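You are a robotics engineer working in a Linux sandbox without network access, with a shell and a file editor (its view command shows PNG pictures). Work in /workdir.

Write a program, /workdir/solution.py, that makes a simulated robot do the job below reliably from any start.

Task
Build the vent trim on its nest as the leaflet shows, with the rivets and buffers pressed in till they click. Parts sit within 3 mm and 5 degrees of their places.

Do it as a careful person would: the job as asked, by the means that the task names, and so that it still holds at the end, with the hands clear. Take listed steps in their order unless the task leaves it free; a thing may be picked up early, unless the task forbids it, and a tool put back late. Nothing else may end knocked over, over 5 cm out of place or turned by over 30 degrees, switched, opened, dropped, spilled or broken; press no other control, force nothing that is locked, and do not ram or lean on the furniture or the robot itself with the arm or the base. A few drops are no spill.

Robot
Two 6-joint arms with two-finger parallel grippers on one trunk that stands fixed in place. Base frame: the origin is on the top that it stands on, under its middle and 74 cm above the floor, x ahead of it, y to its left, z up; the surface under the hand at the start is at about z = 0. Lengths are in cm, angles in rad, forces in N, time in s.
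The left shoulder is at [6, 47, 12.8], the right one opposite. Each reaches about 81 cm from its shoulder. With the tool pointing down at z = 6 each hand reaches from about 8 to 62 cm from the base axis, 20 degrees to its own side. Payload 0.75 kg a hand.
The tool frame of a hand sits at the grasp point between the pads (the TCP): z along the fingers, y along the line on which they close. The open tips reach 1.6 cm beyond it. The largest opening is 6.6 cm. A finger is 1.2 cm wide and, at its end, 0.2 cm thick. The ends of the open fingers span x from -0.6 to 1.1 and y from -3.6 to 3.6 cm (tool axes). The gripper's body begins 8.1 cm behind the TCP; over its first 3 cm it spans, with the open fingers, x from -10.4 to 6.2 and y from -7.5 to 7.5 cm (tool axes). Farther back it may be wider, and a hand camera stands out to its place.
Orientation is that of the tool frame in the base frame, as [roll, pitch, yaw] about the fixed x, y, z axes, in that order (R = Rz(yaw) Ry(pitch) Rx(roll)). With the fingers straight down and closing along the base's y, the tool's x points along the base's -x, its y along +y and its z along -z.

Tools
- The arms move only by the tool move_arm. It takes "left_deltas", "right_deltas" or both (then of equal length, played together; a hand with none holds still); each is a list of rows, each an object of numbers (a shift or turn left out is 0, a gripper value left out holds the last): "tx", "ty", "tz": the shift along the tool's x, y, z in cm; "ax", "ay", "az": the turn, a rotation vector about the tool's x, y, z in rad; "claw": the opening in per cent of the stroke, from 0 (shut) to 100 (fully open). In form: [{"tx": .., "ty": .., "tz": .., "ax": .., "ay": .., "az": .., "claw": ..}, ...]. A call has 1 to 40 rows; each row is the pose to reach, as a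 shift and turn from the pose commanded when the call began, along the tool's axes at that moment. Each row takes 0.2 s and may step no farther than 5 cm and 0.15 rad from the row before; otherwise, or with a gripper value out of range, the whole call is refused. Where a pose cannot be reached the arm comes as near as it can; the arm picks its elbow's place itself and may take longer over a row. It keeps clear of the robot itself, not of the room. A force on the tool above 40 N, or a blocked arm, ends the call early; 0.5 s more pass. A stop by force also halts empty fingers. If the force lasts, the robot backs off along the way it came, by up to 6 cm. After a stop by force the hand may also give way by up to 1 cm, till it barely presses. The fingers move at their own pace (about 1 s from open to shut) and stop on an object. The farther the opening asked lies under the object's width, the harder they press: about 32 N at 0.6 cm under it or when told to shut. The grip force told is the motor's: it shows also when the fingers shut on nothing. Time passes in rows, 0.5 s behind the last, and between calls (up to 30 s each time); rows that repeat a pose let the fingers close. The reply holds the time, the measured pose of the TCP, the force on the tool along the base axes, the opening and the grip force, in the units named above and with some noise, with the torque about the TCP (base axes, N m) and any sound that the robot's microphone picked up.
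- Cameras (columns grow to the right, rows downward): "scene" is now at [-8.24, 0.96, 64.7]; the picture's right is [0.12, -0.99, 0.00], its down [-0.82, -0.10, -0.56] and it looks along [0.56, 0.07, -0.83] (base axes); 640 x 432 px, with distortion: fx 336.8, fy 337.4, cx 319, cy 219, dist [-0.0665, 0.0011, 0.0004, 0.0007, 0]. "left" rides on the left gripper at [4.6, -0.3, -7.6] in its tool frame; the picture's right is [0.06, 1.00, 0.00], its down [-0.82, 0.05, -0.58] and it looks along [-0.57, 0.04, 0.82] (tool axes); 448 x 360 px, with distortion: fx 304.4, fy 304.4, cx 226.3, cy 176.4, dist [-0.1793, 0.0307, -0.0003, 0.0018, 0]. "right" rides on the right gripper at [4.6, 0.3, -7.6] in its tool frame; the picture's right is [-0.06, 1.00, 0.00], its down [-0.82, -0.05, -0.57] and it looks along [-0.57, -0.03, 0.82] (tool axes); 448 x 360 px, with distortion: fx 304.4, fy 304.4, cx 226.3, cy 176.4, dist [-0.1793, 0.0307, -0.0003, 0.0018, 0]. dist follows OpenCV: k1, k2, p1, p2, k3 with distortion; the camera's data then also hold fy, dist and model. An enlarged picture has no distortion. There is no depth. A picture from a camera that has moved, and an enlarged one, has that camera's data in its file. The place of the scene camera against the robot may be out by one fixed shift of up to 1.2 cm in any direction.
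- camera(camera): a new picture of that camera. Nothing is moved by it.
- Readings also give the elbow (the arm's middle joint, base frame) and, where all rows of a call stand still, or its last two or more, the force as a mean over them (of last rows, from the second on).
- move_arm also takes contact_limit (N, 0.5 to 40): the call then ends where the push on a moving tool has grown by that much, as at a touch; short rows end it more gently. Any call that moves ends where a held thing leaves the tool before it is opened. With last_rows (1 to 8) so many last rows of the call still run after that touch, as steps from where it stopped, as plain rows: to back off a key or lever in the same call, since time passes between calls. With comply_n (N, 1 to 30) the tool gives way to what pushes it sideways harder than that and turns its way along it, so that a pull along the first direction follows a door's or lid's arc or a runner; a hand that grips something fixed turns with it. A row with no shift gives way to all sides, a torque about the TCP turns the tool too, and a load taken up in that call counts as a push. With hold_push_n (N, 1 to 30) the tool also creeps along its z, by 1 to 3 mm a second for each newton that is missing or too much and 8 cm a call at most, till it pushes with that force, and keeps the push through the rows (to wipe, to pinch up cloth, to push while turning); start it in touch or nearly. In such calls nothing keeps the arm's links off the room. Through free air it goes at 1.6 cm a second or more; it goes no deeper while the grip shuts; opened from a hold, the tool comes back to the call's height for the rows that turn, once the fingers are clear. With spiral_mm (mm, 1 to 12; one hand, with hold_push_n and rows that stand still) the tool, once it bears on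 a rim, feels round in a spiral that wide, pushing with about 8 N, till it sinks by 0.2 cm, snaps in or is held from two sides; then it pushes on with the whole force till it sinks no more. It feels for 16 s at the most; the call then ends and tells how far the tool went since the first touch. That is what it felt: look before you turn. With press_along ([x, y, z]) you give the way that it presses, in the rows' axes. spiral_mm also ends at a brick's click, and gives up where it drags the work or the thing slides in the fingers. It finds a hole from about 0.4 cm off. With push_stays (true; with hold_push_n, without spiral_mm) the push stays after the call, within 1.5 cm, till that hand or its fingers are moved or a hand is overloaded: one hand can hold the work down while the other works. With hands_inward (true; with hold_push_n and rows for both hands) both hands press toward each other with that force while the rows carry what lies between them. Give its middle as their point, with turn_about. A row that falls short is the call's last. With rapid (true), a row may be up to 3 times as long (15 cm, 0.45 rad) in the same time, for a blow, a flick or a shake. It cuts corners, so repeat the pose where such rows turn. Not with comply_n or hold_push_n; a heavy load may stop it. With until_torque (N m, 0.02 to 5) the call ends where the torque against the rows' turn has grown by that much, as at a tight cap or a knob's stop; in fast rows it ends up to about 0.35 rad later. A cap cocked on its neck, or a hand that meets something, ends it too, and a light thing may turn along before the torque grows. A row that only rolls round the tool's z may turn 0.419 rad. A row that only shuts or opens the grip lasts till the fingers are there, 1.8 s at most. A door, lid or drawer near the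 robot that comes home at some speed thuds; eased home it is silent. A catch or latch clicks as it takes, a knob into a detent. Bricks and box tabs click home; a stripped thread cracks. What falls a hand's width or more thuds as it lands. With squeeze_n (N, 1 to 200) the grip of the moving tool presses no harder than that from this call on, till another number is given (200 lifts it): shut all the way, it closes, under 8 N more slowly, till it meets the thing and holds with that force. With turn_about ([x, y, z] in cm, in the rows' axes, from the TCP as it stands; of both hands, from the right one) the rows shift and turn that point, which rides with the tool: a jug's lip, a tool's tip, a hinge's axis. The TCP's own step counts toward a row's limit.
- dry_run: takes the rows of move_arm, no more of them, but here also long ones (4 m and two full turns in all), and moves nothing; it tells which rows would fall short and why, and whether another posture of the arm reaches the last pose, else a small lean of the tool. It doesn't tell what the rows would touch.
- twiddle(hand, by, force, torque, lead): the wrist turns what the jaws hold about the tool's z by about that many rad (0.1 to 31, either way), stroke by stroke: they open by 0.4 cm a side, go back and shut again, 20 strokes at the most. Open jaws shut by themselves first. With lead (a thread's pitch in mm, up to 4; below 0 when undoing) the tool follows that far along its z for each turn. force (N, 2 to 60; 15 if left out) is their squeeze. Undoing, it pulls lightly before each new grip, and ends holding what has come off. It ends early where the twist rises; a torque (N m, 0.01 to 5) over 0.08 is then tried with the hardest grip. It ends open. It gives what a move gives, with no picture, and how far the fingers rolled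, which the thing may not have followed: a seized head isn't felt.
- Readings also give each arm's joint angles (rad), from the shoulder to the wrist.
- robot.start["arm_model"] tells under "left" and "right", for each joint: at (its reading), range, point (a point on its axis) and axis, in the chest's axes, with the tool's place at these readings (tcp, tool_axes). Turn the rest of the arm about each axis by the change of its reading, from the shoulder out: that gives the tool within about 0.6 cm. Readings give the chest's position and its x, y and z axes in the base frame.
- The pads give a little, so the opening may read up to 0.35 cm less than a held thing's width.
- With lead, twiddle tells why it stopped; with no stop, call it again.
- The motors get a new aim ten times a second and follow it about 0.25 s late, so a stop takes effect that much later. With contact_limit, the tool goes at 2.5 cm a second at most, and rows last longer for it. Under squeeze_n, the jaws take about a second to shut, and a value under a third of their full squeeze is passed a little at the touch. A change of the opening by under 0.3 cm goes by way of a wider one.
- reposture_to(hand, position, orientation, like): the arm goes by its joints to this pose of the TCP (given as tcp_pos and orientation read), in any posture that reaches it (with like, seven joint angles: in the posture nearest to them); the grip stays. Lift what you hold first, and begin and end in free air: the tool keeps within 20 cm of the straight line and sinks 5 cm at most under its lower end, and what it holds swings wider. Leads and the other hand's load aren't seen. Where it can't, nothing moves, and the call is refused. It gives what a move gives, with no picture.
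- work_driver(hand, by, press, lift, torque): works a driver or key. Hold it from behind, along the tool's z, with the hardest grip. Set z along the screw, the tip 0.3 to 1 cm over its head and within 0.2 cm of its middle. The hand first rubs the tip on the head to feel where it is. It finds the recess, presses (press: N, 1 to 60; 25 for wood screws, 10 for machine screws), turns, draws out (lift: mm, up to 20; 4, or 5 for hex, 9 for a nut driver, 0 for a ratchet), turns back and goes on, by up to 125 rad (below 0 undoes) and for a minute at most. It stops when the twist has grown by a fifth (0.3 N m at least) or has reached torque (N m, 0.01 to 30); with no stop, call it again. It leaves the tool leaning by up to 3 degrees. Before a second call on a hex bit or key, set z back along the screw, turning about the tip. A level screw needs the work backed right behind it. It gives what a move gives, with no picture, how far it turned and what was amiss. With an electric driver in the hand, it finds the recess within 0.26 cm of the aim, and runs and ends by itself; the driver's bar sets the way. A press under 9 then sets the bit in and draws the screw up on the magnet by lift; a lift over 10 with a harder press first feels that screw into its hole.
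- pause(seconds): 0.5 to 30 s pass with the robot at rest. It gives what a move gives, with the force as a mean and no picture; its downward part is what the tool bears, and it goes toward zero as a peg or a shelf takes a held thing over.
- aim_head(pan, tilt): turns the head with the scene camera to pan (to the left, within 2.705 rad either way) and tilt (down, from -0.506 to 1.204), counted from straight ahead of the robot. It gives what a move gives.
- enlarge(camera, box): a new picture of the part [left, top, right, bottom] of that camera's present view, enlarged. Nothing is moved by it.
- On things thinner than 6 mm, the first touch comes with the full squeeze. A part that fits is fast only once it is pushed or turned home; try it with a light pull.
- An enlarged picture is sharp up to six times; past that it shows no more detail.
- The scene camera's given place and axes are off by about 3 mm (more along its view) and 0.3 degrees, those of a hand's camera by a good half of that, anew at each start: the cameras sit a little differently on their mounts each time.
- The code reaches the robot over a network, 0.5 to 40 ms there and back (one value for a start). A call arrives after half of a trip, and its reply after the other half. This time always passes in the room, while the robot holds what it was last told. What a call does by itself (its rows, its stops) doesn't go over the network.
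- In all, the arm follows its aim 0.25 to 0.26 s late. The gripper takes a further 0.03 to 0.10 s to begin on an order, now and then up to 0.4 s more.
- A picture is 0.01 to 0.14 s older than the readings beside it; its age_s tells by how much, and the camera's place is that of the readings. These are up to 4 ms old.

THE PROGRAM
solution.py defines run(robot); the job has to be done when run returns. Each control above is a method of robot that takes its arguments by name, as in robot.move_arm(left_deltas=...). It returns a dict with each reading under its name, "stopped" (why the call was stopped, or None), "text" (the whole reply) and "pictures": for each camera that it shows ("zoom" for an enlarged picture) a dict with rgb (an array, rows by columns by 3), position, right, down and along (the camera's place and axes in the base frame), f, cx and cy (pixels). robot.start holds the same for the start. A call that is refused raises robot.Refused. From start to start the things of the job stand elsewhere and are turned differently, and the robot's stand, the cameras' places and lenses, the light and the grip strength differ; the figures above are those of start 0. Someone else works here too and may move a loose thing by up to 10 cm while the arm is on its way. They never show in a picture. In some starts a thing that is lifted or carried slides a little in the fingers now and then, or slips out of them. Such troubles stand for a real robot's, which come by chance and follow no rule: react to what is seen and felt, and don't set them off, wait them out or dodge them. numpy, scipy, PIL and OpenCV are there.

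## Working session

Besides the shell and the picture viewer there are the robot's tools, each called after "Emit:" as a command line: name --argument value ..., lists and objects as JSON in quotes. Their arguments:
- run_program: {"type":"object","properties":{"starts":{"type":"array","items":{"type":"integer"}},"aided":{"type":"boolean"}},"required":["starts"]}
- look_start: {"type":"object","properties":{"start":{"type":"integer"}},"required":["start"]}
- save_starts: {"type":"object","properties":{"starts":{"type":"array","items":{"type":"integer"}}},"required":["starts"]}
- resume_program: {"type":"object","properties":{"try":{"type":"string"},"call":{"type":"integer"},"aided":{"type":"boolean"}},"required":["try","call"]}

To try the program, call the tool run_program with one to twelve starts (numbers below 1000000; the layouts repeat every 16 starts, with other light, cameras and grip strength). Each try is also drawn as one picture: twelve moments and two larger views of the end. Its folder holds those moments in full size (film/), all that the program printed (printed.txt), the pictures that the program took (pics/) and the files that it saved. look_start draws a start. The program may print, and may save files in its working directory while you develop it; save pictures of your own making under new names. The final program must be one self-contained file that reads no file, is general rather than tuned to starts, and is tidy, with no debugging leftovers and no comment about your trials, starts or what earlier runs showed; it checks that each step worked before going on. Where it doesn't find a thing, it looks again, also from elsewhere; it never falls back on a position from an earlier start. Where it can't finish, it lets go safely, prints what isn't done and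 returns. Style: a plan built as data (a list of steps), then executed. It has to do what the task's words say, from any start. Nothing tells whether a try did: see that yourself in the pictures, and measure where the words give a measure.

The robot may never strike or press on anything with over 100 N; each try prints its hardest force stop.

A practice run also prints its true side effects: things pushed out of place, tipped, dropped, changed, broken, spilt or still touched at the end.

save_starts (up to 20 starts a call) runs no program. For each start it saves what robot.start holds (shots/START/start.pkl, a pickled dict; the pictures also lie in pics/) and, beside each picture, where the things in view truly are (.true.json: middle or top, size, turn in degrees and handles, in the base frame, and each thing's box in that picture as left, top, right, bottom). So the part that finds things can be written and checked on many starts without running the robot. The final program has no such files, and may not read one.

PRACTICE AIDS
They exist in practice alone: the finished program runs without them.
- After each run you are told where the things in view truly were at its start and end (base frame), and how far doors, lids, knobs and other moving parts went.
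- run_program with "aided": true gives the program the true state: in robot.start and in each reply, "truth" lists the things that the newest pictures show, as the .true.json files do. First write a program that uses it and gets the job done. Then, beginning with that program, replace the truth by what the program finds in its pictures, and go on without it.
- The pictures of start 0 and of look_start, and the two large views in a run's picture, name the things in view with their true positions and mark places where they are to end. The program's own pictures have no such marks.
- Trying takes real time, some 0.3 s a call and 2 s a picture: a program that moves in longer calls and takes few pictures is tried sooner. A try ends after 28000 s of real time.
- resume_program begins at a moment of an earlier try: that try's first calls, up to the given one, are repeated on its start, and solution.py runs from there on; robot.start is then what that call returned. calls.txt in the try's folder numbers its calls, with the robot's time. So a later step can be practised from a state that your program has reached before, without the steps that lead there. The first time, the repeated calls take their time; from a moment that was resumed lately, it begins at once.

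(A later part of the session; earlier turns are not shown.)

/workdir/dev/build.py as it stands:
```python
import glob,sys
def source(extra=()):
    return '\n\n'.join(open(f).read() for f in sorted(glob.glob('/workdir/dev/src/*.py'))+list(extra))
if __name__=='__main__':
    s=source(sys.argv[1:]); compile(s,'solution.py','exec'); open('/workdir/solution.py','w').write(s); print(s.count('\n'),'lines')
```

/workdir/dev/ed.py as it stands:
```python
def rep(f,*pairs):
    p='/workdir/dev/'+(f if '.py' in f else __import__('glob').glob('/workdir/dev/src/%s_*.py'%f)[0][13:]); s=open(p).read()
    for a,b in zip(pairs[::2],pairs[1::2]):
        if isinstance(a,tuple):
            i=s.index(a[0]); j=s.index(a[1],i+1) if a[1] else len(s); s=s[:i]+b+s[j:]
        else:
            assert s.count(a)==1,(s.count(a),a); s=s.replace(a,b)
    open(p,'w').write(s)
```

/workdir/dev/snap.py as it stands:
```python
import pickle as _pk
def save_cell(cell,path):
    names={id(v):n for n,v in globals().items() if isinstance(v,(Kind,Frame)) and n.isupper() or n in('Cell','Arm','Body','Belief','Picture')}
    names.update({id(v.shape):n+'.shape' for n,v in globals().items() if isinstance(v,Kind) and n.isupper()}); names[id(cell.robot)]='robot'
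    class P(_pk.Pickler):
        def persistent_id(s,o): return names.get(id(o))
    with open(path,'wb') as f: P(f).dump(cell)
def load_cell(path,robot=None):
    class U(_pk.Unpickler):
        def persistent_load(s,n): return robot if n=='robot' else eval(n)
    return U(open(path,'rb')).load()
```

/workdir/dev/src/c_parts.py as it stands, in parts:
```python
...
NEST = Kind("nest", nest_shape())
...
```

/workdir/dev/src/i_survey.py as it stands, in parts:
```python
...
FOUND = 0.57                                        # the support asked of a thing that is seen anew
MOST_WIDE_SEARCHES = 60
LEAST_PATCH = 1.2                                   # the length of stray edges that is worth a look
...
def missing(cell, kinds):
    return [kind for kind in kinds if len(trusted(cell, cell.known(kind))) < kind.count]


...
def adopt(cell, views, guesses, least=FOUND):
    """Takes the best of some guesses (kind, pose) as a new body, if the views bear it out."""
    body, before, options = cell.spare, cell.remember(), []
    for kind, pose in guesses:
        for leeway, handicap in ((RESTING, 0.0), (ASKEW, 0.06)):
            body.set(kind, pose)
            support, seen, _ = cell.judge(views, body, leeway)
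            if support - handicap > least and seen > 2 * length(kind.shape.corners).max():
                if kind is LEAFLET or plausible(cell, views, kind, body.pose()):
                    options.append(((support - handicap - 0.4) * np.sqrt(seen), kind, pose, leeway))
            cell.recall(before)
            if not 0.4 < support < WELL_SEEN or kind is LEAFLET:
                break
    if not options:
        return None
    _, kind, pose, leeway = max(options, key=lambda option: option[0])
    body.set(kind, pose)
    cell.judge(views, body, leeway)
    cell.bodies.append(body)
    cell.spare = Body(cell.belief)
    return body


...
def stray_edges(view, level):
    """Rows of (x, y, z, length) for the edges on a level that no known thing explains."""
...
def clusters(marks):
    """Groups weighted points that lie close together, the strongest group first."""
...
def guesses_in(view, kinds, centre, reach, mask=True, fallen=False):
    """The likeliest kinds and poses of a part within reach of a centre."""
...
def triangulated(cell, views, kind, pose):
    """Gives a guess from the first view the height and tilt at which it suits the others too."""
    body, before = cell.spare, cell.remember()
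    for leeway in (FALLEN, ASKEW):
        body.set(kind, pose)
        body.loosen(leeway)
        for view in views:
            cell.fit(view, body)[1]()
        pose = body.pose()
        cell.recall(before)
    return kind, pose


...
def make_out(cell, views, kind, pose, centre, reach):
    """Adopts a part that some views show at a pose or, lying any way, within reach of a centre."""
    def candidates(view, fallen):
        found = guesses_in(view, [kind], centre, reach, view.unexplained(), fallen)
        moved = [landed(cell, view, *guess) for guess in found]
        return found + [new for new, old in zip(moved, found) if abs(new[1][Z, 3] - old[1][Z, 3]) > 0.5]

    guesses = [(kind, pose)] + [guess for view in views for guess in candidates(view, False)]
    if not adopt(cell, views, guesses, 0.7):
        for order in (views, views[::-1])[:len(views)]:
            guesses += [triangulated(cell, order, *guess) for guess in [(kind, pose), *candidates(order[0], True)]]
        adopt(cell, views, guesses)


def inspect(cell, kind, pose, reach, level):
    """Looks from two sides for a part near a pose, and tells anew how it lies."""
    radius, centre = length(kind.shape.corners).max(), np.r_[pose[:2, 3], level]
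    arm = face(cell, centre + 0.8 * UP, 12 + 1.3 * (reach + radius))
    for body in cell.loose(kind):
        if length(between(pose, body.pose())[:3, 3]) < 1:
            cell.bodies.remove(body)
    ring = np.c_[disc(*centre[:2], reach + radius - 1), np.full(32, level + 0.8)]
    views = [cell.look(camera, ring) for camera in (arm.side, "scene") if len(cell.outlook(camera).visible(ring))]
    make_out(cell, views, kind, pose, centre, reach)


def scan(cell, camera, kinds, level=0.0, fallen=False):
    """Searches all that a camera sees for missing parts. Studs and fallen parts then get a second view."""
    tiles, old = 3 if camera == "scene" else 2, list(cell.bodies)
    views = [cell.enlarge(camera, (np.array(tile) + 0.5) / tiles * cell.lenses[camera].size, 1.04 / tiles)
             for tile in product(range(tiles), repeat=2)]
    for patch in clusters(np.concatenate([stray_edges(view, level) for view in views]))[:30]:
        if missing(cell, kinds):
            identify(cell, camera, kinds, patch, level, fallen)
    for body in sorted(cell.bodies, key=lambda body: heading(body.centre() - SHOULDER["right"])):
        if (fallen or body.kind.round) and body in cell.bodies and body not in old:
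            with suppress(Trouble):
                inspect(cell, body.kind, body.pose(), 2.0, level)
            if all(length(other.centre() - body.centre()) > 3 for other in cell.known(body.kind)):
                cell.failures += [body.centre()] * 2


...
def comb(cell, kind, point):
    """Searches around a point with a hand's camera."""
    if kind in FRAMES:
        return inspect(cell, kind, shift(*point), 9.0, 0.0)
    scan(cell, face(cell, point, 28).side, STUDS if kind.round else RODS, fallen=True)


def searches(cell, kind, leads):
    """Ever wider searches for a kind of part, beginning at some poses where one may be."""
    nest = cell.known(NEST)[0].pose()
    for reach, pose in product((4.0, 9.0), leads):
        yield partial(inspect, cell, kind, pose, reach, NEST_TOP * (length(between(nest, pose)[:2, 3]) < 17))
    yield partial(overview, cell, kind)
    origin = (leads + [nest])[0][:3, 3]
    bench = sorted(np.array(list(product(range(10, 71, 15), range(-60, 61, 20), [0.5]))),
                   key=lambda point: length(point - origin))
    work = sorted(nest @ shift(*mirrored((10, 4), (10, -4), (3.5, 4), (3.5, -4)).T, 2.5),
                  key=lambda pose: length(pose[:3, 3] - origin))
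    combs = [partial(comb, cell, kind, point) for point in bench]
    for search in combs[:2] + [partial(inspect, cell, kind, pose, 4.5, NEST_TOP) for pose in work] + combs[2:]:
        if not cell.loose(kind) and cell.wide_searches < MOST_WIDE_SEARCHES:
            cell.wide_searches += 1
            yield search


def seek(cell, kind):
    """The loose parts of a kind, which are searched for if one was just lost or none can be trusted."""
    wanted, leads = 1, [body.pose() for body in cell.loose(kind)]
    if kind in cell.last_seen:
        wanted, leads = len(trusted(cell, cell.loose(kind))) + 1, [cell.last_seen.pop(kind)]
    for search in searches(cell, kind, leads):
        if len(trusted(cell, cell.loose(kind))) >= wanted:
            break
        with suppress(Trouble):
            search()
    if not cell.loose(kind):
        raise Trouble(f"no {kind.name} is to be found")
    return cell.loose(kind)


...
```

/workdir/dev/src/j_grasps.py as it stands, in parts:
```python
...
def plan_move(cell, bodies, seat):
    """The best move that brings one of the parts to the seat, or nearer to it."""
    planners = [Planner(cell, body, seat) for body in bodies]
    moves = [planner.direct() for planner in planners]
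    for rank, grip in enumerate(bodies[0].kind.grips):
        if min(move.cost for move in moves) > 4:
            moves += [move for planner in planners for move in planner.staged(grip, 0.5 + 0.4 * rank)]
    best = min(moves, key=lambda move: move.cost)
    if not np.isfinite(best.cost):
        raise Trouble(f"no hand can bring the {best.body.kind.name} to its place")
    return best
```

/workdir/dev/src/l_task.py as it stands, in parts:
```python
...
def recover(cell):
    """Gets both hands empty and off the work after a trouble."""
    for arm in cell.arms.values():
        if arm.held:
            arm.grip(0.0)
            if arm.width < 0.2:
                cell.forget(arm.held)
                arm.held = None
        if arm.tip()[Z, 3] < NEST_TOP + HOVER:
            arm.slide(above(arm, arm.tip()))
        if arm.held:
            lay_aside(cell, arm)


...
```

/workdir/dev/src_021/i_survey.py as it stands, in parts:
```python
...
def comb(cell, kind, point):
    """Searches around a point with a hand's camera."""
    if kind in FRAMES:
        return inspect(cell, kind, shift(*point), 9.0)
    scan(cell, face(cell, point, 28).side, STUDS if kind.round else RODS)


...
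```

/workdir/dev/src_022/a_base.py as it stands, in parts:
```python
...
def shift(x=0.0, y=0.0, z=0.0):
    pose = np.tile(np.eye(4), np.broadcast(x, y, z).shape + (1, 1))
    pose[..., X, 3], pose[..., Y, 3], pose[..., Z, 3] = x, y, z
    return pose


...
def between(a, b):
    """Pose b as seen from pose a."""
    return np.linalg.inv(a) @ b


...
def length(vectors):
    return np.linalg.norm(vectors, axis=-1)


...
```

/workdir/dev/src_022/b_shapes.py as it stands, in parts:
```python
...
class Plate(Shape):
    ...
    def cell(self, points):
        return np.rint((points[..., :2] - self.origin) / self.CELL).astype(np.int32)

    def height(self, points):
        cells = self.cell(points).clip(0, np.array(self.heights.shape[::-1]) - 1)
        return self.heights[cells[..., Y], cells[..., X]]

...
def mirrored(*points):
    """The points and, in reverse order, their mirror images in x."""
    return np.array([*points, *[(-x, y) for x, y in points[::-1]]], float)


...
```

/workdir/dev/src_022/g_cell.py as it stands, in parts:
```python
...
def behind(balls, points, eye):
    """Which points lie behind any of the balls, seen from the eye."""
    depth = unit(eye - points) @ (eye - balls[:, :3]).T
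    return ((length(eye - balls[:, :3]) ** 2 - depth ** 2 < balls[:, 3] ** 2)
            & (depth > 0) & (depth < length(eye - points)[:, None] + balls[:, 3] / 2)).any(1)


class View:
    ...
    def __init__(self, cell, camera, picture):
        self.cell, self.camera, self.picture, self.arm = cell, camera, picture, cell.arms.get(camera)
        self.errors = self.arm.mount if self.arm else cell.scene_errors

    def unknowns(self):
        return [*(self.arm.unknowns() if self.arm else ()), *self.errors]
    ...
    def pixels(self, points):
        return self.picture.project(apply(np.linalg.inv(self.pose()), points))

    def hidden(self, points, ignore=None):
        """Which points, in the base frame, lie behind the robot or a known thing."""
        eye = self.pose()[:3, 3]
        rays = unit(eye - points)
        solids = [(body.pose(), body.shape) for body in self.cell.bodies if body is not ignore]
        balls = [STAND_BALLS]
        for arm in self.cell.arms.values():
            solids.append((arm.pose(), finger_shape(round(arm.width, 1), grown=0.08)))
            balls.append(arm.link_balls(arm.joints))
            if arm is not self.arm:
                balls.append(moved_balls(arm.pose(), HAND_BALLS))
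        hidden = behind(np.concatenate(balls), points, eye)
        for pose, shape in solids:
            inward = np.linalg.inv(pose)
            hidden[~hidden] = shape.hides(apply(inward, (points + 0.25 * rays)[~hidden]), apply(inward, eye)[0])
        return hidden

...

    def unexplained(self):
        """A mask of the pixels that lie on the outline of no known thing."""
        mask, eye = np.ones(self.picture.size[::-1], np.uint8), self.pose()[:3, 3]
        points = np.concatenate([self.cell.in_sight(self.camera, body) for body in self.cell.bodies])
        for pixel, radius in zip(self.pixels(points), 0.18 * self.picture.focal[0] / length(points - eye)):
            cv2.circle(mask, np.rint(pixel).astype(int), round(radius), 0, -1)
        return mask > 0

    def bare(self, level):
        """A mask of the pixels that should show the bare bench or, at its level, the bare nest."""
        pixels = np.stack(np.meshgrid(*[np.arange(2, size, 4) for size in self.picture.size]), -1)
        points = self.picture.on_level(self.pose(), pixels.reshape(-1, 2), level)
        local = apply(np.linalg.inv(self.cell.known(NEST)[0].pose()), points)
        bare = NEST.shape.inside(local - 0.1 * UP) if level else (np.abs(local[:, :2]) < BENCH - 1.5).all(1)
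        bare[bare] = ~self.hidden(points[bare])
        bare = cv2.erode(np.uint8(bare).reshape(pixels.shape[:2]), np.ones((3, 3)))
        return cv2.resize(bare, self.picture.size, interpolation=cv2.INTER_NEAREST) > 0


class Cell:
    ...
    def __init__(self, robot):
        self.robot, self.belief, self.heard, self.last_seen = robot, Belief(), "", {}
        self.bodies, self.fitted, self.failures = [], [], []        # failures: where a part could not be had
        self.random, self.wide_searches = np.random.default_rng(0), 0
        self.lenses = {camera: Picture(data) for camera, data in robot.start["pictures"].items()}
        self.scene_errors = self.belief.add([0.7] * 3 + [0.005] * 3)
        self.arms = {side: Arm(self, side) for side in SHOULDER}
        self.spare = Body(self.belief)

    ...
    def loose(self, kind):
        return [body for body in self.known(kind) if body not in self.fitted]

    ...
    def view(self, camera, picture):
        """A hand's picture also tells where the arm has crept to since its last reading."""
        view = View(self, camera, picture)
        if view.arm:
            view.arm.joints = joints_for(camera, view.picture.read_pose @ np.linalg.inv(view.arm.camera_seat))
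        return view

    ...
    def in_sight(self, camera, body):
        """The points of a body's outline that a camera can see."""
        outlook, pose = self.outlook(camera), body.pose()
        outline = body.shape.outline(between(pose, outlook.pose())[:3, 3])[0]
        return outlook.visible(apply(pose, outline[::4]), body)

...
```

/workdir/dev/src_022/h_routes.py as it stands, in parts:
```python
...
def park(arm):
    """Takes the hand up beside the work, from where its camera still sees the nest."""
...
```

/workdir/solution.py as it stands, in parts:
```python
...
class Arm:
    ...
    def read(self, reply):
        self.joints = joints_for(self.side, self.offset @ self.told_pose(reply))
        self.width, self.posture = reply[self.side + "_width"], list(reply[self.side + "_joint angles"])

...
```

```bash
cd /workdir/dev; cp -r src src_026; cat mo.py t3.py; ls ../runs/023_start97/mo; tail -3 /tmp/mo_a.txt; grep -E "TROUBLE|== plan|MAKE_OUT|ADOPT" ../runs/023_start97/out.txt | tail -22 | head -12 | cut -c1-160
```

```text
from lib import *
def load(f):
    cell=load_cell(f); vs,a,truth=cell.dump
    views=[View(cell,c,Picture(d)) for c,d in vs]
    return cell,views,a,truth
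def offset(cell,truth):
    E=[]
    for b in cell.bodies:
        ts=[t for t in truth if t['name'].endswith(b.kind.name)]
        if ts: E.append(min((b.centre()-t['centre'] for t in ts),key=length))
    E=[e for e in E if length(e)<1.6]
    return np.median(E,0) if E else np.zeros(3)
def targets(cell,kind,truth):
    off=offset(cell,truth)
    return [(np.array(t['centre'])+off,t['tilt']) for t in truth if t['name'].endswith(kind.name) and all(length(b.centre()-off-t['centre'])>.8 for b in cell.known(kind))]
def bench(files):
    for f in files:
        cell,views,a,truth=load(f); kind,pose,centre,reach=a[:4]
        T=sorted(targets(cell,kind,truth),key=lambda t:length(t[0][:2]-centre[:2])); n=len(cell.bodies); t=time.time()
        make_out(cell,views,*a); t=time.time()-t
        s='%s %-11s r%d '%(f.split('start')[1].replace('/mo','')[:-4].ljust(8),kind.name,reach)
        if T: s+='true d %.1f z %.1f tilt %3d '%(np.abs(T[0][0][:2]-centre[:2]).max(),T[0][0][2],T[0][1])
        if len(cell.bodies)>n:
            b=cell.bodies[-1]; e=min([(length(b.centre()-c),abs(np.degrees(tilt_of(b.pose()))-ti)) for c,ti in T],default=(99,99))
            s+='%s e %.2f dtilt %.0f'%('ok' if e[0]<.5 and e[1]<15 else 'WRONG',*e)
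        else: s+='MISS' if T and np.abs(T[0][0][:2]-centre[:2]).max()<reach else 'none'
        print(s,'%.0fs'%t,flush=True)
if __name__=='__main__':
    fs=sorted(glob.glob('/workdir/runs/02[2-9]_*/mo/*.pkl'),key=lambda f:(f.split('/')[3],int(f.split('/')[-1][:-4])))
    fs=[f for f in fs if int(f.split('/')[-1][:-4])>140]
    i,n=int(sys.argv[1]),int(sys.argv[2]); bench(fs[i::n])
from mo import *
bench([glob.glob('/workdir/runs/02[2-9]_start%s/mo/%s.pkl'%tuple(n.split('/')))[0] for n in sys.argv[1:]])
101.pkl
105.pkl
109.pkl
113.pkl
119.pkl
125.pkl
129.pkl
186.pkl
97.pkl
95/828   rivet       r9 true d 15.8 z 0.5 tilt  77 none 15s
95/850   short vane  r2 true d 0.6 z 0.7 tilt  90 ok e 0.10 dtilt 0 6s
95/868   rivet       r2 true d 0.7 z 0.5 tilt  77 ok e 0.06 dtilt 0 4s
[129 218/411]   ADOPT rivet ['r', 's'] 0.77 [ 22.84 -12.03   0.68] tilt 77.3 yaw 110.2 | err [ 0.17 -0.57  0.03] tilt 77
[129 218/411]   MAKE_OUT rivet [ 22.85 -12.08   0.  ] 2.0 found
[129 218/411] == plan carrier cost 0.7 left w 2.3 lean -5 at [25.83 35.99  0.  ] tilt 0.0 yaw 111.4 
[165 273/484] == plan long vane cost 0.7 right w 1.4 lean 10 at [ 11.76 -24.17  -0.  ] tilt 0.0 yaw 102.1 
[181 303/510] TROUBLE injected drop
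[186 308/582]   ADOPT long vane ['r', 's'] 0.58 [32.96 -2.88  2.97] tilt 170.2 yaw 157.6 | err [ 0.05 -0.43 -0.76] tilt 13
[186 308/582]   MAKE_OUT long vane [35.37  1.71  1.2 ] 4.0 found
[186 308/583] == plan long vane cost 0.8 right w 1.4 lean 10 at [ 52.29 -43.25  -0.  ] tilt 0.0 yaw 83.4 
[216 384/670] TROUBLE no hand can bring the long vane to its place
[216 384/674] TROUBLE no hand can bring the long vane to its place
[216 384/676] TROUBLE no hand can bring the long vane to its place
[216 384/678] TROUBLE no hand can bring the long vane to its place
```

```bash
cd /workdir/dev; export OMP_NUM_THREADS=1 OPENBLAS_NUM_THREADS=1; python3 - <<'E'
from ed import rep
rep('j','''    if not np.isfinite(best.cost):
        raise''','''    if not np.isfinite(best.cost):
        cell.failures += [body.centre() for body in bodies]
        raise''')
rep('i','''            if support - handicap > least and seen''','''            if support - handicap / 2 > least and seen''',
'''(support - handicap - 0.4) * np.sqrt(seen)''','''(support - handicap - 0.35) * np.sqrt(seen)''',
'''        found = guesses_in(view, [kind], centre, reach, view.unexplained(), fallen)''','''        found = guesses_in(view, [kind], centre, reach, view.usable, fallen)''',
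'''    guesses = [(kind, pose)] + [guess for view''','''    for view in views:
        view.mask_known_outlines()
    guesses = [(kind, pose)] + [guess for view''',
'''    for patch in clusters(np.concatenate([stray_edges(view, level) for view in views]))[:30]:
        if missing(cell, kinds):
''','''    for patch in clusters(np.concatenate([stray_edges(view, level) for view in views]))[:30]:
        if missing(cell, kinds):
            cell.patches.append(patch)
''',
('def searches(','def seek('),'''def suspects(cell, kind):
    """Poses at the clearest patches that are about the size of a kind of part and still unexplained."""
    size, known = length(kind.shape.high - kind.shape.low), np.array([body.centre() for body in cell.bodies])
    places = [patch.points.mean(0) for patch in sorted(cell.patches, key=lambda patch: -patch.weight)
              if 0.5 * size < length(np.ptp(patch.points, axis=0)) < size + 3]
    return [shift(*place) for place in places if length(known - place).min() > 2][:5]


def searches(cell, kind, leads):
    """Ever wider searches for a kind of part, beginning at some poses where one may be."""
    for reach, pose in product((4.0, 9.0), leads):
        yield partial(inspect, cell, kind, pose, reach)
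    yield partial(overview, cell, kind)
    nest = cell.known(NEST)[0].pose()
    origin = (leads + [nest])[0][:3, 3]
    bench = sorted(np.array(list(product(range(10, 71, 15), range(-60, 61, 20), [0.5]))),
                   key=lambda point: length(point - origin))
    work = sorted(nest @ shift(*mirrored((10, 4), (10, -4), (3.5, 4), (3.5, -4)).T, 2.5),
                  key=lambda pose: length(pose[:3, 3] - origin))
    for search in ([partial(inspect, cell, kind, pose, 4.5) for pose in suspects(cell, kind) + work]
                   + [partial(comb, cell, kind, point) for point in bench]):
        if not cell.loose(kind) and cell.wide_searches < MOST_WIDE_SEARCHES:
            cell.wide_searches += 1
            yield search


''',
'''def inspect(cell, kind, pose, reach, level):''','''def inspect(cell, kind, pose, reach):''',
'''    radius, centre = length(kind.shape.corners).max(), np.r_[pose[:2, 3], level]
''','''    level = NEST.shape.height(between(cell.known(NEST)[0].pose(), pose)[:3, 3])
    radius, centre = length(kind.shape.corners).max(), np.r_[pose[:2, 3], level]
''',
'inspect(cell, body.kind, body.pose(), 2.0, level)','inspect(cell, body.kind, body.pose(), 2.0)',
'inspect(cell, kind, shift(*point), 9.0, 0.0)','inspect(cell, kind, shift(*point), 9.0)',
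'''    for arm in cell.arms.values():
        park(arm)
    for body in [body''','''    cell.patches = []
    for arm in cell.arms.values():
        park(arm)
    for body in [body''','MOST_WIDE_SEARCHES = 60','MOST_WIDE_SEARCHES = 100')
rep('g',('    def unexplained(self):','    def bare('),'''    def mask_known_outlines(self):
        """Leaves the edges of known things out, so that they cannot bear out a new one."""
        mask, eye = np.uint8(self.usable), self.pose()[:3, 3]
        points = np.concatenate([self.cell.in_sight(self.camera, body) for body in self.cell.bodies])
        for pixel, radius in zip(self.pixels(points), 0.18 * self.picture.focal[0] / length(points - eye)):
            cv2.circle(mask, np.rint(pixel).astype(int), round(radius), 0, -1)
        self.usable = mask > 0

''','''        self.errors = self.arm.mount if self.arm else cell.scene_errors
''','''        self.errors = self.arm.mount if self.arm else cell.scene_errors
        self.usable = np.ones(picture.size[::-1], bool)
''','''        hidden = behind(np.concatenate(balls), points, eye)
''','''        columns, rows = self.pixels(points).clip(0, self.picture.size - 1).astype(int).T
        hidden = behind(np.concatenate(balls), points, eye) | ~self.usable[rows, columns]
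''','self.random, self.wide_searches = np.random.default_rng(0), 0','self.random, self.wide_searches, self.patches = np.random.default_rng(0), 0, []')
E
ls ../runs/02[2-3]_*/mo/*.pkl | awk -F/ '{split($NF,a,"."); if(a[1]>140) n++} END{print n}'
(python3 mo.py 0 2 > /tmp/mo_b0.txt 2>&1 &) ; (python3 mo.py 1 2 > /tmp/mo_b1.txt 2>&1 &); sleep 570; cat /tmp/mo_b?.txt | wc -l; cat /tmp/mo_b?.txt | grep -E "WRONG|MISS|Err"
```

```text
200
101
81/190   long vane   r4 true d 0.9 z 2.3 tilt 180 WRONG e 0.56 dtilt 4 17s
80/697   closing bar r9 true d 6.5 z 4.5 tilt   8 MISS 16s
82/728   rivet       r9 true d 4.7 z 2.6 tilt 134 MISS 14s
```

```bash
for i in $(seq 56); do pgrep -f "mo.py [01] 2" >/dev/null || break; sleep 10; done; cat /tmp/mo_b?.txt | wc -l; cat /tmp/mo_b?.txt | grep -E "WRONG|MISS|Err"; echo baseline; wc -l < /tmp/mo_a.txt; grep -E "WRONG|MISS" /tmp/mo_a.txt
```

```text
200
81/190   long vane   r4 true d 0.9 z 2.3 tilt 180 WRONG e 0.56 dtilt 4 17s
90/973   rivet       r4 true d 0.4 z 1.0 tilt  77 MISS 21s
90/999   rivet       r4 true d 2.4 z 1.0 tilt  77 WRONG e 0.73 dtilt 2 17s
95/1097  buffer      r9 true d 10.2 z 1.1 tilt 130 WRONG e 0.62 dtilt 57 14s
80/697   closing bar r9 true d 6.5 z 4.5 tilt   8 MISS 16s
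82/728   rivet       r9 true d 4.7 z 2.6 tilt 134 MISS 14s
90/940   rivet       r4 true d 0.8 z 1.1 tilt  77 WRONG e 0.84 dtilt 1 26s
90/977   rivet       r9 true d 0.4 z 1.0 tilt  77 WRONG e 1.15 dtilt 26 21s
90/1021  buffer      r4 true d 1.8 z 1.3 tilt  90 WRONG e 0.70 dtilt 0 18s
90/1051  buffer      r9 true d 9.4 z 0.1 tilt  90 WRONG e 0.72 dtilt 0 7s
baseline
154
80/599   rim         r4 true d 0.6 z 3.7 tilt   1 MISS 11s
80/603   rim         r9 true d 0.6 z 3.7 tilt   1 MISS 11s
80/697   closing bar r9 true d 6.5 z 4.5 tilt   8 MISS 19s
84/1092  rivet       r4 true d 0.1 z 1.4 tilt   0 MISS 11s
84/1096  rivet       r9 true d 0.1 z 1.4 tilt   0 MISS 11s
84/1131  rivet       r2 true d 1.2 z 1.4 tilt   0 MISS 9s
84/245   long vane   r9 true d 8.6 z 1.9 tilt  16 MISS 16s
84/684   rim         r9 true d 7.2 z 2.4 tilt  13 MISS 8s
90/1021  buffer      r4 true d 1.8 z 1.3 tilt  90 WRONG e 0.70 dtilt 0 15s
90/1051  buffer      r9 true d 9.4 z 0.1 tilt  90 WRONG e 0.72 dtilt 0 17s
90/439   rivet       r9 true d 6.0 z 0.5 tilt  77 MISS 15s
90/940   rivet       r4 true d 0.8 z 1.1 tilt  77 WRONG e 0.85 dtilt 1 17s
90/973   rivet       r4 true d 0.4 z 1.0 tilt  77 MISS 19s
90/977   rivet       r9 true d 0.4 z 1.0 tilt  77 WRONG e 1.39 dtilt 36 15s
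90/999   rivet       r4 true d 2.4 z 1.0 tilt  77 WRONG e 0.73 dtilt 2 12s
95/1097  buffer      r9 true d 10.2 z 1.1 tilt 130 WRONG e 0.62 dtilt 57 10s
95/1135  buffer      r4 true d 0.5 z 1.1 tilt 130 WRONG e 0.57 dtilt 54 20s
95/1150  buffer      r4 true d 0.5 z 1.1 tilt 130 WRONG e 0.56 dtilt 53 16s
95/1154  buffer      r9 true d 0.5 z 1.1 tilt 130 WRONG e 0.57 dtilt 53 14s
95/1224  buffer      r4 true d 0.5 z 1.1 tilt 130 WRONG e 0.56 dtilt 53 17s
95/1232  buffer      r9 true d 0.5 z 1.1 tilt 130 WRONG e 0.56 dtilt 53 17s
95/756   rivet       r4 true d 1.0 z 4.0 tilt  76 MISS 12s
```

```bash
cd /workdir/dev; python3 build.py; cd ..; awk 'length>120{print FILENAME":"FNR": "length}' solution.py; python3 - <<'E'
import ast,re,collections
s=open('/workdir/solution.py').read(); t=ast.parse(s)
words=collections.Counter(re.findall(r'[A-Za-z_]\w*',s))
for n in ast.walk(t):
    if isinstance(n,(ast.FunctionDef,ast.ClassDef)) and words[n.name]<2: print('unused',n.name)
    if isinstance(n,ast.Name) and isinstance(n.ctx,ast.Store) and words[n.id]<2: print('unused',n.id)
    if isinstance(n,ast.Attribute) and isinstance(n.ctx,ast.Store) and words[n.attr]<2: print('unused attr',n.attr)
    if isinstance(n,ast.alias) and words[n.asname or n.name]<2: print('unused import',n.name)
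    if isinstance(n,ast.FunctionDef):
        loads={m.id for m in ast.walk(n) if isinstance(m,ast.Name) and isinstance(m.ctx,ast.Load)}
        for a in [x.arg for x in n.args.args]+[m.id for m in ast.walk(n) if isinstance(m,ast.Name) and isinstance(m.ctx,ast.Store)]:
            if a not in loads and a not in('self','_'): print('unused local',n.name,a)
E
cd dev; python3 build.py snap.py debug.py
```

```text
2113 lines
solution.py:587: 126
solution.py:1380: 121
solution.py:1627: 121
unused run
unused local inside points
2255 lines
```

Emit:
run_program --starts '[113,115,117,119,120,121,123,125]' --aided true

```text
start 113: the program ran to its end; ended at 168 s after 108 calls; force stops 0; side effects: none; picture: runs/027_start113/film.png
truly, at the start (base frame, cm): trim carrier middle [25.5, 36.6, 0.9], turned 112.0 degrees; red rim middle [50.7, 27.8, 0.6], turned -108.0 degrees; closing bar middle [16.9, 10.4, 0.6], turned 37.0 degrees; short vane middle [12.0, -2.8, 0.8], turned 172.0 degrees; long vane middle [52.1, -42.6, 0.8], turned -96.0 degrees; long vane middle [11.6, -23.6, 0.8], turned 102.0 degrees; short vane middle [7.4, -30.5, 0.8], turned 105.0 degrees; push rivet middle [25.9, -20.5, 0.5], turned -84.0 degrees; push rivet middle [22.9, -12.1, 0.5], turned -162.0 degrees; push rivet middle [32.4, -25.0, 0.5], turned -166.0 degrees; push rivet middle [42.6, -21.7, 0.5], turned 175.0 degrees; push rivet middle [51.2, 8.1, 0.5], turned -154.0 degrees; push rivet middle [30.9, -33.4, 0.5], turned 134.0 degrees; rubber buffer middle [31.4, -38.3, 1.2], turned -82.0 degrees; rubber buffer middle [37.4, -40.5, 1.2], turned -30.0 degrees; rivet holder middle [46.3, -25.3, 0.8], turned -106.0 degrees
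truly, at the end (base frame, cm): trim carrier middle [25.5, 36.6, 0.9], turned 112.0 degrees; red rim middle [50.7, 27.8, 0.6], turned -108.0 degrees; closing bar middle [16.9, 10.4, 0.6], turned 37.0 degrees; short vane middle [12.0, -2.8, 0.8], turned 172.0 degrees; long vane middle [52.1, -42.6, 0.8], turned -96.0 degrees; long vane middle [11.6, -23.6, 0.8], turned 102.0 degrees; short vane middle [7.4, -30.5, 0.8], turned 105.0 degrees; push rivet middle [25.9, -20.5, 0.5], turned -84.0 degrees; push rivet middle [22.9, -12.1, 0.5], turned -162.0 degrees; push rivet middle [32.4, -25.0, 0.5], turned -166.0 degrees; push rivet middle [42.6, -21.7, 0.5], turned 175.0 degrees; push rivet middle [51.2, 8.1, 0.5], turned -154.0 degrees; push rivet middle [30.9, -33.4, 0.5], turned 134.0 degrees; rubber buffer middle [31.4, -38.3, 1.2], turned -82.0 degrees; rubber buffer middle [37.4, -40.5, 1.2], turned -30.0 degrees; rivet holder middle [46.3, -25.3, 0.8], turned -106.0 degrees
CRASH                                                                                                                         ~~~~~~~~~^^^^^^^^^^^^^^^^^^^^^^^^^^^^^
  File "solution.py", line 2122, in save_cell
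    with open(path,'wb') as f: P(f).dump(cell)
                               ~~~~~~~~~^^^^^^
_pickle.PicklingError: Can't pickle <class '<run_path>.Patch'>: import of module '<run_path>' failed

start 115: the program ran to its end; ended at 3 s after 3 calls; force stops 0; side effects: none; picture: runs/027_start115/film.png
truly, at the start (base frame, cm): trim carrier middle [26.7, 42.3, 0.9], turned -75.0 degrees; red rim middle [52.5, 33.8, 0.6], turned -115.0 degrees; closing bar middle [21.1, 7.8, 0.6], turned -94.0 degrees; short vane middle [29.3, -23.8, 0.8], turned -156.0 degrees; long vane middle [27.8, -37.4, 0.8], turned 44.0 degrees; long vane middle [51.1, 1.5, 0.8], turned -12.0 degrees; short vane middle [39.1, -48.1, 0.8], turned -117.0 degrees; push rivet middle [9.7, -23.2, 0.5], turned 156.0 degrees; push rivet middle [56.9, -31.8, 0.5], turned -112.0 degrees; push rivet middle [27.2, -16.5, 0.5], turned -113.0 degrees; push rivet middle [9.9, -18.0, 0.5], turned 136.0 degrees; push rivet middle [38.1, -21.6, 0.5], turned -37.0 degrees; push rivet middle [20.3, -10.8, 0.5], turned 30.0 degrees; rubber buffer middle [11.7, -11.9, 1.2], turned -167.0 degrees; rubber buffer middle [17.7, -17.5, 1.2], turned -158.0 degrees; rivet holder middle [41.7, -28.2, 0.8], turned -103.0 degrees
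truly, at the end (base frame, cm): trim carrier middle [26.7, 42.3, 0.9], turned -75.0 degrees; red rim middle [52.5, 33.8, 0.6], turned -115.0 degrees; closing bar middle [21.1, 7.8, 0.6], turned -94.0 degrees; short vane middle [29.3, -23.8, 0.8], turned -156.0 degrees; long vane middle [27.8, -37.4, 0.8], turned 44.0 degrees; long vane middle [51.1, 1.5, 0.8], turned -12.0 degrees; short vane middle [39.1, -48.1, 0.8], turned -117.0 degrees; push rivet middle [9.7, -23.2, 0.5], turned 156.0 degrees; push rivet middle [56.9, -31.8, 0.5], turned -112.0 degrees; push rivet middle [27.2, -16.5, 0.5], turned -113.0 degrees; push rivet middle [9.9, -18.0, 0.5], turned 136.0 degrees; push rivet middle [38.1, -21.6, 0.5], turned -37.0 degrees; push rivet middle [20.3, -10.8, 0.5], turned 30.0 degrees; rubber buffer middle [11.7, -11.9, 1.2], turned -167.0 degrees; rubber buffer middle [17.7, -17.5, 1.2], turned -158.0 degrees; rivet holder middle [41.7, -28.2, 0.8], turned -103.0 degrees
there is no clear route
Not done: carrier on the nest's pins
Not done: long vane in a middle pocket
Not done: long vane in a middle pocket
Not done: short vane in an outer pocket
Not done: short vane in an outer pocket
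Not done: rim on the carrier
Not done: closing bar on the carrier
Not done: rivet in the rim
Not done: rivet in the rim
Not done: rivet in the rim
Not done: rivet in the rim
Not done: rivet in the closing bar
Not done: rivet in the closing bar
Not done: buffer in a tab
Not done: buffer in a tab

start 117: the program ran to its end; ended at 162 s after 99 calls; force stops 0; side effects: none; picture: runs/027_start117/film.png
truly, at the start (base frame, cm): trim carrier middle [25.7, 35.9, 0.9], turned -85.0 degrees; red rim middle [48.5, 38.2, 0.6], turned -173.0 degrees; closing bar middle [12.8, -3.7, 0.6], turned -63.0 degrees; short vane middle [13.4, 8.9, 0.8], turned -112.0 degrees; long vane middle [60.1, -25.5, 0.8], turned -140.0 degrees; long vane middle [27.7, -21.8, 0.8], turned -83.0 degrees; short vane middle [31.1, -43.9, 0.8], turned -112.0 degrees; push rivet middle [32.8, -29.5, 0.5], turned -73.0 degrees; push rivet middle [23.6, -11.3, 0.5], turned -136.0 degrees; push rivet middle [15.8, -21.7, 0.5], turned 103.0 degrees; push rivet middle [18.9, -15.8, 0.5], turned -42.0 degrees; push rivet middle [48.9, -39.0, 0.5], turned 28.0 degrees; push rivet middle [48.6, -9.1, 0.5], turned -33.0 degrees; rubber buffer middle [50.7, 1.0, 0.8], turned -132.0 degrees; rubber buffer middle [29.2, -33.4, 1.2], turned 46.0 degrees; leaflet middle [61.0, 3.9, 13.3], turned -89.0 degrees
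truly, at the end (base frame, cm): trim carrier middle [25.7, 35.9, 0.9], turned -85.0 degrees; red rim middle [48.5, 38.2, 0.6], turned -173.0 degrees; closing bar middle [12.8, -3.7, 0.6], turned -63.0 degrees; short vane middle [13.4, 8.9, 0.8], turned -112.0 degrees; long vane middle [60.1, -25.5, 0.8], turned -140.0 degrees; long vane middle [27.7, -21.8, 0.8], turned -83.0 degrees; short vane middle [31.1, -43.9, 0.8], turned -112.0 degrees; push rivet middle [32.8, -29.5, 0.5], turned -73.0 degrees; push rivet middle [23.6, -11.3, 0.5], turned -136.0 degrees; push rivet middle [15.8, -21.7, 0.5], turned 103.0 degrees; push rivet middle [18.9, -15.8, 0.5], turned -42.0 degrees; push rivet middle [48.9, -39.0, 0.5], turned 28.0 degrees; push rivet middle [48.6, -9.1, 0.5], turned -33.0 degrees; rubber buffer middle [50.7, 1.0, 0.8], turned -132.0 degrees; rubber buffer middle [29.2, -33.4, 1.2], turned 46.0 degrees; rivet holder middle [42.0, -29.0, 0.8], turned -90.0 degrees
CRASH                                                                                                                         ~~~~~~~~~^^^^^^^^^^^^^^^^^^^^^^^^^^^^^
  File "solution.py", line 2122, in save_cell
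    with open(path,'wb') as f: P(f).dump(cell)
                               ~~~~~~~~~^^^^^^
_pickle.PicklingError: Can't pickle <class '<run_path>.Patch'>: import of module '<run_path>' failed

start 119: the program ran to its end; ended at 170 s after 101 calls; force stops 0; side effects: none; picture: runs/027_start119/film.png
truly, at the start (base frame, cm): trim carrier middle [11.9, 24.7, 0.9], turned 76.0 degrees; red rim middle [50.9, 51.3, 0.6], turned -97.0 degrees; closing bar middle [49.9, 9.7, 0.6], turned 74.0 degrees; short vane middle [9.5, -6.1, 0.8], turned 173.0 degrees; long vane middle [28.2, -32.1, 0.8], turned 118.0 degrees; long vane middle [28.4, -20.0, 0.8], turned -39.0 degrees; short vane middle [12.1, 4.3, 0.8], turned -84.0 degrees; push rivet middle [36.6, -36.0, 0.5], turned -13.0 degrees; push rivet middle [11.5, -27.0, 0.5], turned 76.0 degrees; push rivet middle [67.2, -21.8, 0.5], turned -109.0 degrees; push rivet middle [46.0, -38.3, 0.5], turned -87.0 degrees; push rivet middle [52.6, -12.8, 0.5], turned -168.0 degrees; push rivet middle [14.0, -12.8, 0.5], turned -156.0 degrees; rubber buffer middle [53.5, -1.7, 1.2], turned -176.0 degrees; rubber buffer middle [53.8, -33.0, 1.2], turned -49.0 degrees; rivet holder middle [42.0, -19.0, 0.8], turned -90.0 degrees
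truly, at the end (base frame, cm): trim carrier middle [11.9, 24.7, 0.9], turned 76.0 degrees; red rim middle [50.9, 51.3, 0.6], turned -97.0 degrees; closing bar middle [49.9, 9.7, 0.6], turned 74.0 degrees; short vane middle [9.5, -6.1, 0.8], turned 173.0 degrees; long vane middle [28.2, -32.1, 0.8], turned 118.0 degrees; long vane middle [28.4, -20.0, 0.8], turned -39.0 degrees; short vane middle [12.1, 4.3, 0.8], turned -84.0 degrees; push rivet middle [36.6, -36.0, 0.5], turned -13.0 degrees; push rivet middle [11.5, -27.0, 0.5], turned 76.0 degrees; push rivet middle [46.0, -38.3, 0.5], turned -87.0 degrees; push rivet middle [52.6, -12.8, 0.5], turned -168.0 degrees; push rivet middle [14.0, -12.8, 0.5], turned -156.0 degrees; rubber buffer middle [53.5, -1.7, 1.2], turned -176.0 degrees; rubber buffer middle [53.8, -33.0, 1.2], turned -49.0 degrees; rivet holder middle [42.0, -19.0, 0.8], turned -90.0 degrees
CRASH                                                                                                                         ~~~~~~~~~^^^^^^^^^^^^^^^^^^^^^^^^^^^^^
  File "solution.py", line 2122, in save_cell
    with open(path,'wb') as f: P(f).dump(cell)
                               ~~~~~~~~~^^^^^^
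_pickle.PicklingError: Can't pickle <class '<run_path>.Patch'>: import of module '<run_path>' failed

start 120: the program ran to its end; ended at 167 s after 101 calls; force stops 0; side effects: none; picture: runs/027_start120/film.png
truly, at the start (base frame, cm): trim carrier middle [15.9, 30.0, 0.9], turned -166.0 degrees; red rim middle [41.6, 19.4, 0.6], turned -100.0 degrees; closing bar middle [23.7, -14.0, 0.6], turned -101.0 degrees; short vane middle [46.0, -25.3, 0.8], turned 80.0 degrees; long vane middle [23.3, -53.0, 0.8], turned 75.0 degrees; long vane middle [8.7, -21.9, 0.8], turned -87.0 degrees; short vane middle [15.0, -5.1, 0.8], turned -143.0 degrees; push rivet middle [53.6, -41.4, 0.5], turned -19.0 degrees; push rivet middle [35.4, -28.7, 0.5], turned 21.0 degrees; push rivet middle [25.0, -32.3, 0.5], turned -116.0 degrees; push rivet middle [33.1, -47.5, 0.5], turned -39.0 degrees; push rivet middle [49.6, -17.0, 0.5], turned 127.0 degrees; push rivet middle [23.2, -39.3, 0.5], turned -5.0 degrees; rubber buffer middle [44.1, -57.7, 1.2], turned -84.0 degrees; rubber buffer middle [39.3, -53.7, 0.7], turned 173.0 degrees; rivet holder middle [43.6, -39.6, 0.8], turned -92.0 degrees
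truly, at the end (base frame, cm): trim carrier middle [15.9, 30.0, 0.9], turned -166.0 degrees; red rim middle [41.6, 19.4, 0.6], turned -100.0 degrees; closing bar middle [23.7, -14.0, 0.6], turned -101.0 degrees; short vane middle [46.0, -25.3, 0.8], turned 80.0 degrees; long vane middle [23.3, -53.0, 0.8], turned 75.0 degrees; long vane middle [8.7, -21.9, 0.8], turned -87.0 degrees; short vane middle [15.0, -5.1, 0.8], turned -143.0 degrees; push rivet middle [35.4, -28.7, 0.5], turned 21.0 degrees; push rivet middle [25.0, -32.3, 0.5], turned -116.0 degrees; push rivet middle [33.1, -47.5, 0.5], turned -39.0 degrees; push rivet middle [49.6, -17.0, 0.5], turned 127.0 degrees; push rivet middle [23.2, -39.3, 0.5], turned -5.0 degrees; rubber buffer middle [44.1, -57.7, 1.2], turned -84.0 degrees; rubber buffer middle [39.3, -53.7, 0.7], turned 173.0 degrees; rivet holder middle [43.6, -39.6, 0.8], turned -92.0 degrees
CRASH                                                                                                                         ~~~~~~~~~^^^^^^^^^^^^^^^^^^^^^^^^^^^^^
  File "solution.py", line 2122, in save_cell
    with open(path,'wb') as f: P(f).dump(cell)
                               ~~~~~~~~~^^^^^^
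_pickle.PicklingError: Can't pickle <class '<run_path>.Patch'>: import of module '<run_path>' failed

start 121: the program ran to its end; ended at 163 s after 99 calls; force stops 0; side effects: none; picture: runs/027_start121/film.png
truly, at the start (base frame, cm): trim carrier middle [22.5, 30.0, 0.9], turned -95.0 degrees; red rim middle [45.1, 34.0, 0.6], turned 86.0 degrees; closing bar middle [9.3, -12.4, 0.6], turned 166.0 degrees; short vane middle [55.2, -34.4, 0.8], turned 47.0 degrees; long vane middle [40.1, -50.9, 0.8], turned 96.0 degrees; long vane middle [13.4, -28.6, 0.8], turned -100.0 degrees; short vane middle [26.7, -29.5, 0.8], turned -56.0 degrees; push rivet middle [32.0, -39.8, 0.5], turned -143.0 degrees; push rivet middle [24.1, -36.2, 0.5], turned 31.0 degrees; push rivet middle [35.3, -33.7, 0.5], turned 114.0 degrees; push rivet middle [30.1, -22.7, 0.5], turned 155.0 degrees; push rivet middle [25.1, -5.6, 0.5], turned 48.0 degrees; push rivet middle [47.4, -15.2, 0.5], turned 66.0 degrees; rubber buffer middle [18.2, -38.5, 1.2], turned 132.0 degrees; rubber buffer middle [22.9, -15.1, 1.2], turned 101.0 degrees; rivet holder middle [42.0, -34.0, 0.8], turned -90.0 degrees
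truly, at the end (base frame, cm): trim carrier middle [22.5, 30.0, 0.9], turned -95.0 degrees; red rim middle [45.1, 34.0, 0.6], turned 86.0 degrees; closing bar middle [9.3, -12.4, 0.6], turned 166.0 degrees; short vane middle [55.2, -34.4, 0.8], turned 47.0 degrees; long vane middle [40.1, -50.9, 0.8], turned 96.0 degrees; long vane middle [13.4, -28.6, 0.8], turned -100.0 degrees; short vane middle [26.7, -29.5, 0.8], turned -56.0 degrees; push rivet middle [32.0, -39.8, 0.5], turned -143.0 degrees; push rivet middle [24.1, -36.2, 0.5], turned 31.0 degrees; push rivet middle [35.3, -33.7, 0.5], turned 114.0 degrees; push rivet middle [30.1, -22.7, 0.5], turned 155.0 degrees; push rivet middle [25.1, -5.6, 0.5], turned 48.0 degrees; push rivet middle [47.4, -15.2, 0.5], turned 66.0 degrees; rubber buffer middle [18.2, -38.5, 1.2], turned 132.0 degrees; rubber buffer middle [22.9, -15.1, 1.2], turned 101.0 degrees; rivet holder middle [42.0, -34.0, 0.8], turned -90.0 degrees
CRASH                                                                                                                         ~~~~~~~~~^^^^^^^^^^^^^^^^^^^^^^^^^^^^^
  File "solution.py", line 2122, in save_cell
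    with open(path,'wb') as f: P(f).dump(cell)
                               ~~~~~~~~~^^^^^^
_pickle.PicklingError: Can't pickle <class '<run_path>.Patch'>: import of module '<run_path>' failed

start 123: the program ran to its end; ended at 157 s after 98 calls; force stops 0; side effects: none; picture: runs/027_start123/film.png
truly, at the start (base frame, cm): trim carrier middle [25.1, 37.0, 0.9], turned 115.0 degrees; red rim middle [47.4, 39.5, 0.6], turned 96.0 degrees; closing bar middle [19.0, 10.1, 0.6], turned -111.0 degrees; short vane middle [33.5, -23.1, 0.8], turned 180.0 degrees; long vane middle [27.1, -39.7, 0.8], turned 141.0 degrees; long vane middle [26.2, -23.0, 0.8], turned -47.0 degrees; short vane middle [17.5, -7.3, 0.8], turned -24.0 degrees; push rivet middle [13.7, -17.1, 0.5], turned -50.0 degrees; push rivet middle [8.7, -30.2, 0.5], turned 97.0 degrees; push rivet middle [49.2, -16.6, 0.5], turned 49.0 degrees; push rivet middle [44.0, -19.0, 0.5], turned -84.0 degrees; push rivet middle [23.4, -9.1, 0.5], turned -2.0 degrees; push rivet middle [50.2, -22.1, 0.5], turned 10.0 degrees; rubber buffer middle [32.6, -30.6, 1.2], turned -7.0 degrees; rubber buffer middle [39.7, -41.3, 1.2], turned -77.0 degrees; rivet holder middle [42.0, -29.0, 0.8], turned -90.0 degrees
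truly, at the end (base frame, cm): trim carrier middle [25.1, 37.0, 0.9], turned 115.0 degrees; red rim middle [47.4, 39.5, 0.6], turned 96.0 degrees; closing bar middle [19.0, 10.1, 0.6], turned -111.0 degrees; short vane middle [33.5, -23.1, 0.8], turned 180.0 degrees; long vane middle [27.1, -39.7, 0.8], turned 141.0 degrees; long vane middle [26.2, -23.0, 0.8], turned -47.0 degrees; short vane middle [17.5, -7.3, 0.8], turned -24.0 degrees; push rivet middle [13.7, -17.1, 0.5], turned -50.0 degrees; push rivet middle [8.7, -30.2, 0.5], turned 97.0 degrees; push rivet middle [49.2, -16.6, 0.5], turned 49.0 degrees; push rivet middle [44.0, -19.0, 0.5], turned -84.0 degrees; push rivet middle [23.4, -9.1, 0.5], turned -2.0 degrees; push rivet middle [50.2, -22.1, 0.5], turned 10.0 degrees; rubber buffer middle [32.6, -30.6, 1.2], turned -7.0 degrees; rubber buffer middle [39.7, -41.3, 1.2], turned -77.0 degrees; rivet holder middle [42.0, -29.0, 0.8], turned -90.0 degrees
CRASH                                                                                                                         ~~~~~~~~~^^^^^^^^^^^^^^^^^^^^^^^^^^^^^
  File "solution.py", line 2122, in save_cell
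    with open(path,'wb') as f: P(f).dump(cell)
                               ~~~~~~~~~^^^^^^
_pickle.PicklingError: Can't pickle <class '<run_path>.Patch'>: import of module '<run_path>' failed

start 125: the program ran to its end; ended at 166 s after 102 calls; force stops 0; side effects: none; picture: runs/027_start125/film.png
truly, at the start (base frame, cm): trim carrier middle [12.8, 20.5, 0.9], turned 21.0 degrees; red rim middle [58.5, 21.5, 0.6], turned -15.0 degrees; closing bar middle [16.0, -3.7, 0.6], turned -172.0 degrees; short vane middle [15.5, -14.6, 0.8], turned 95.0 degrees; long vane middle [32.1, -39.8, 0.8], turned -34.0 degrees; long vane middle [31.3, -51.9, 0.8], turned 77.0 degrees; short vane middle [51.4, -53.3, 0.8], turned 19.0 degrees; push rivet middle [23.2, -20.8, 0.5], turned 21.0 degrees; push rivet middle [13.7, -22.7, 0.5], turned 100.0 degrees; push rivet middle [20.4, -32.8, 0.5], turned -152.0 degrees; push rivet middle [33.9, -58.2, 0.5], turned -135.0 degrees; push rivet middle [24.5, -29.2, 0.5], turned 94.0 degrees; rubber buffer middle [29.8, -30.4, 1.2], turned -8.0 degrees; rubber buffer middle [25.5, -43.6, 1.2], turned 65.0 degrees; rivet holder middle [42.0, -39.0, 0.8], turned -90.0 degrees
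truly, at the end (base frame, cm): trim carrier middle [12.8, 20.5, 0.9], turned 21.0 degrees; red rim middle [58.5, 21.5, 0.6], turned -15.0 degrees; closing bar middle [16.0, -3.7, 0.6], turned -172.0 degrees; short vane middle [15.5, -14.6, 0.8], turned 95.0 degrees; long vane middle [32.1, -39.8, 0.8], turned -34.0 degrees; long vane middle [31.3, -51.9, 0.8], turned 77.0 degrees; short vane middle [51.4, -53.3, 0.8], turned 19.0 degrees; push rivet middle [23.2, -20.8, 0.5], turned 21.0 degrees; push rivet middle [13.7, -22.7, 0.5], turned 100.0 degrees; push rivet middle [20.4, -32.8, 0.5], turned -152.0 degrees; push rivet middle [33.9, -58.2, 0.5], turned -135.0 degrees; push rivet middle [24.5, -29.2, 0.5], turned 94.0 degrees; rubber buffer middle [29.8, -30.4, 1.2], turned -8.0 degrees; rubber buffer middle [25.5, -43.6, 1.2], turned 65.0 degrees; rivet holder middle [42.0, -39.0, 0.8], turned -90.0 degrees
CRASH                                                                                                                         ~~~~~~~~~^^^^^^^^^^^^^^^^^^^^^^^^^^^^^
  File "solution.py", line 2122, in save_cell
    with open(path,'wb') as f: P(f).dump(cell)
                               ~~~~~~~~~^^^^^^
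_pickle.PicklingError: Can't pickle <class '<run_path>.Patch'>: import of module '<run_path>' failed
```

```bash
cd /workdir/dev; sed -i "s/'Belief','Picture')/'Belief','Picture','Patch')/" snap.py; cut -c1-200 ../runs/027_start115/out.txt; ls ../runs/027_start115/ov ../runs/027_start115/film | head -20; ls ../shots | tr '\n' ' '
```

```text
[2 0/8]   ADOPT nest ['s'] 0.89 [37.47  0.42 -0.  ] tilt 0.0 yaw -90.2 
[3 3/9]    sync r moved [0.01 0.01 0.  ] 3.4s sag [0. 0. 0. 0. 0. 0.]
[3 3/14] TROUBLE there is no clear route
[3 3/14] END wait 5
../runs/027_start115/film:
00_0s.png
01_0s.png
02_0s.png
03_0s.png
04_0s.png
05_0s.png
06_0s.png
07_0s.png
08_0s.png
09_3s.png
10_3s.png
11_3s.png

../runs/027_start115/ov:
0002_scene_nest_new.jpg
0 1 10 11 12 13 14 15 2 3 4 5 6 7 8 9 
```

Emit:
save_starts --starts '[115]'

```text
shots/115: start.pkl, pics/000_scene.true.json, pics/000_right.true.json, pics/000_left.true.json
```

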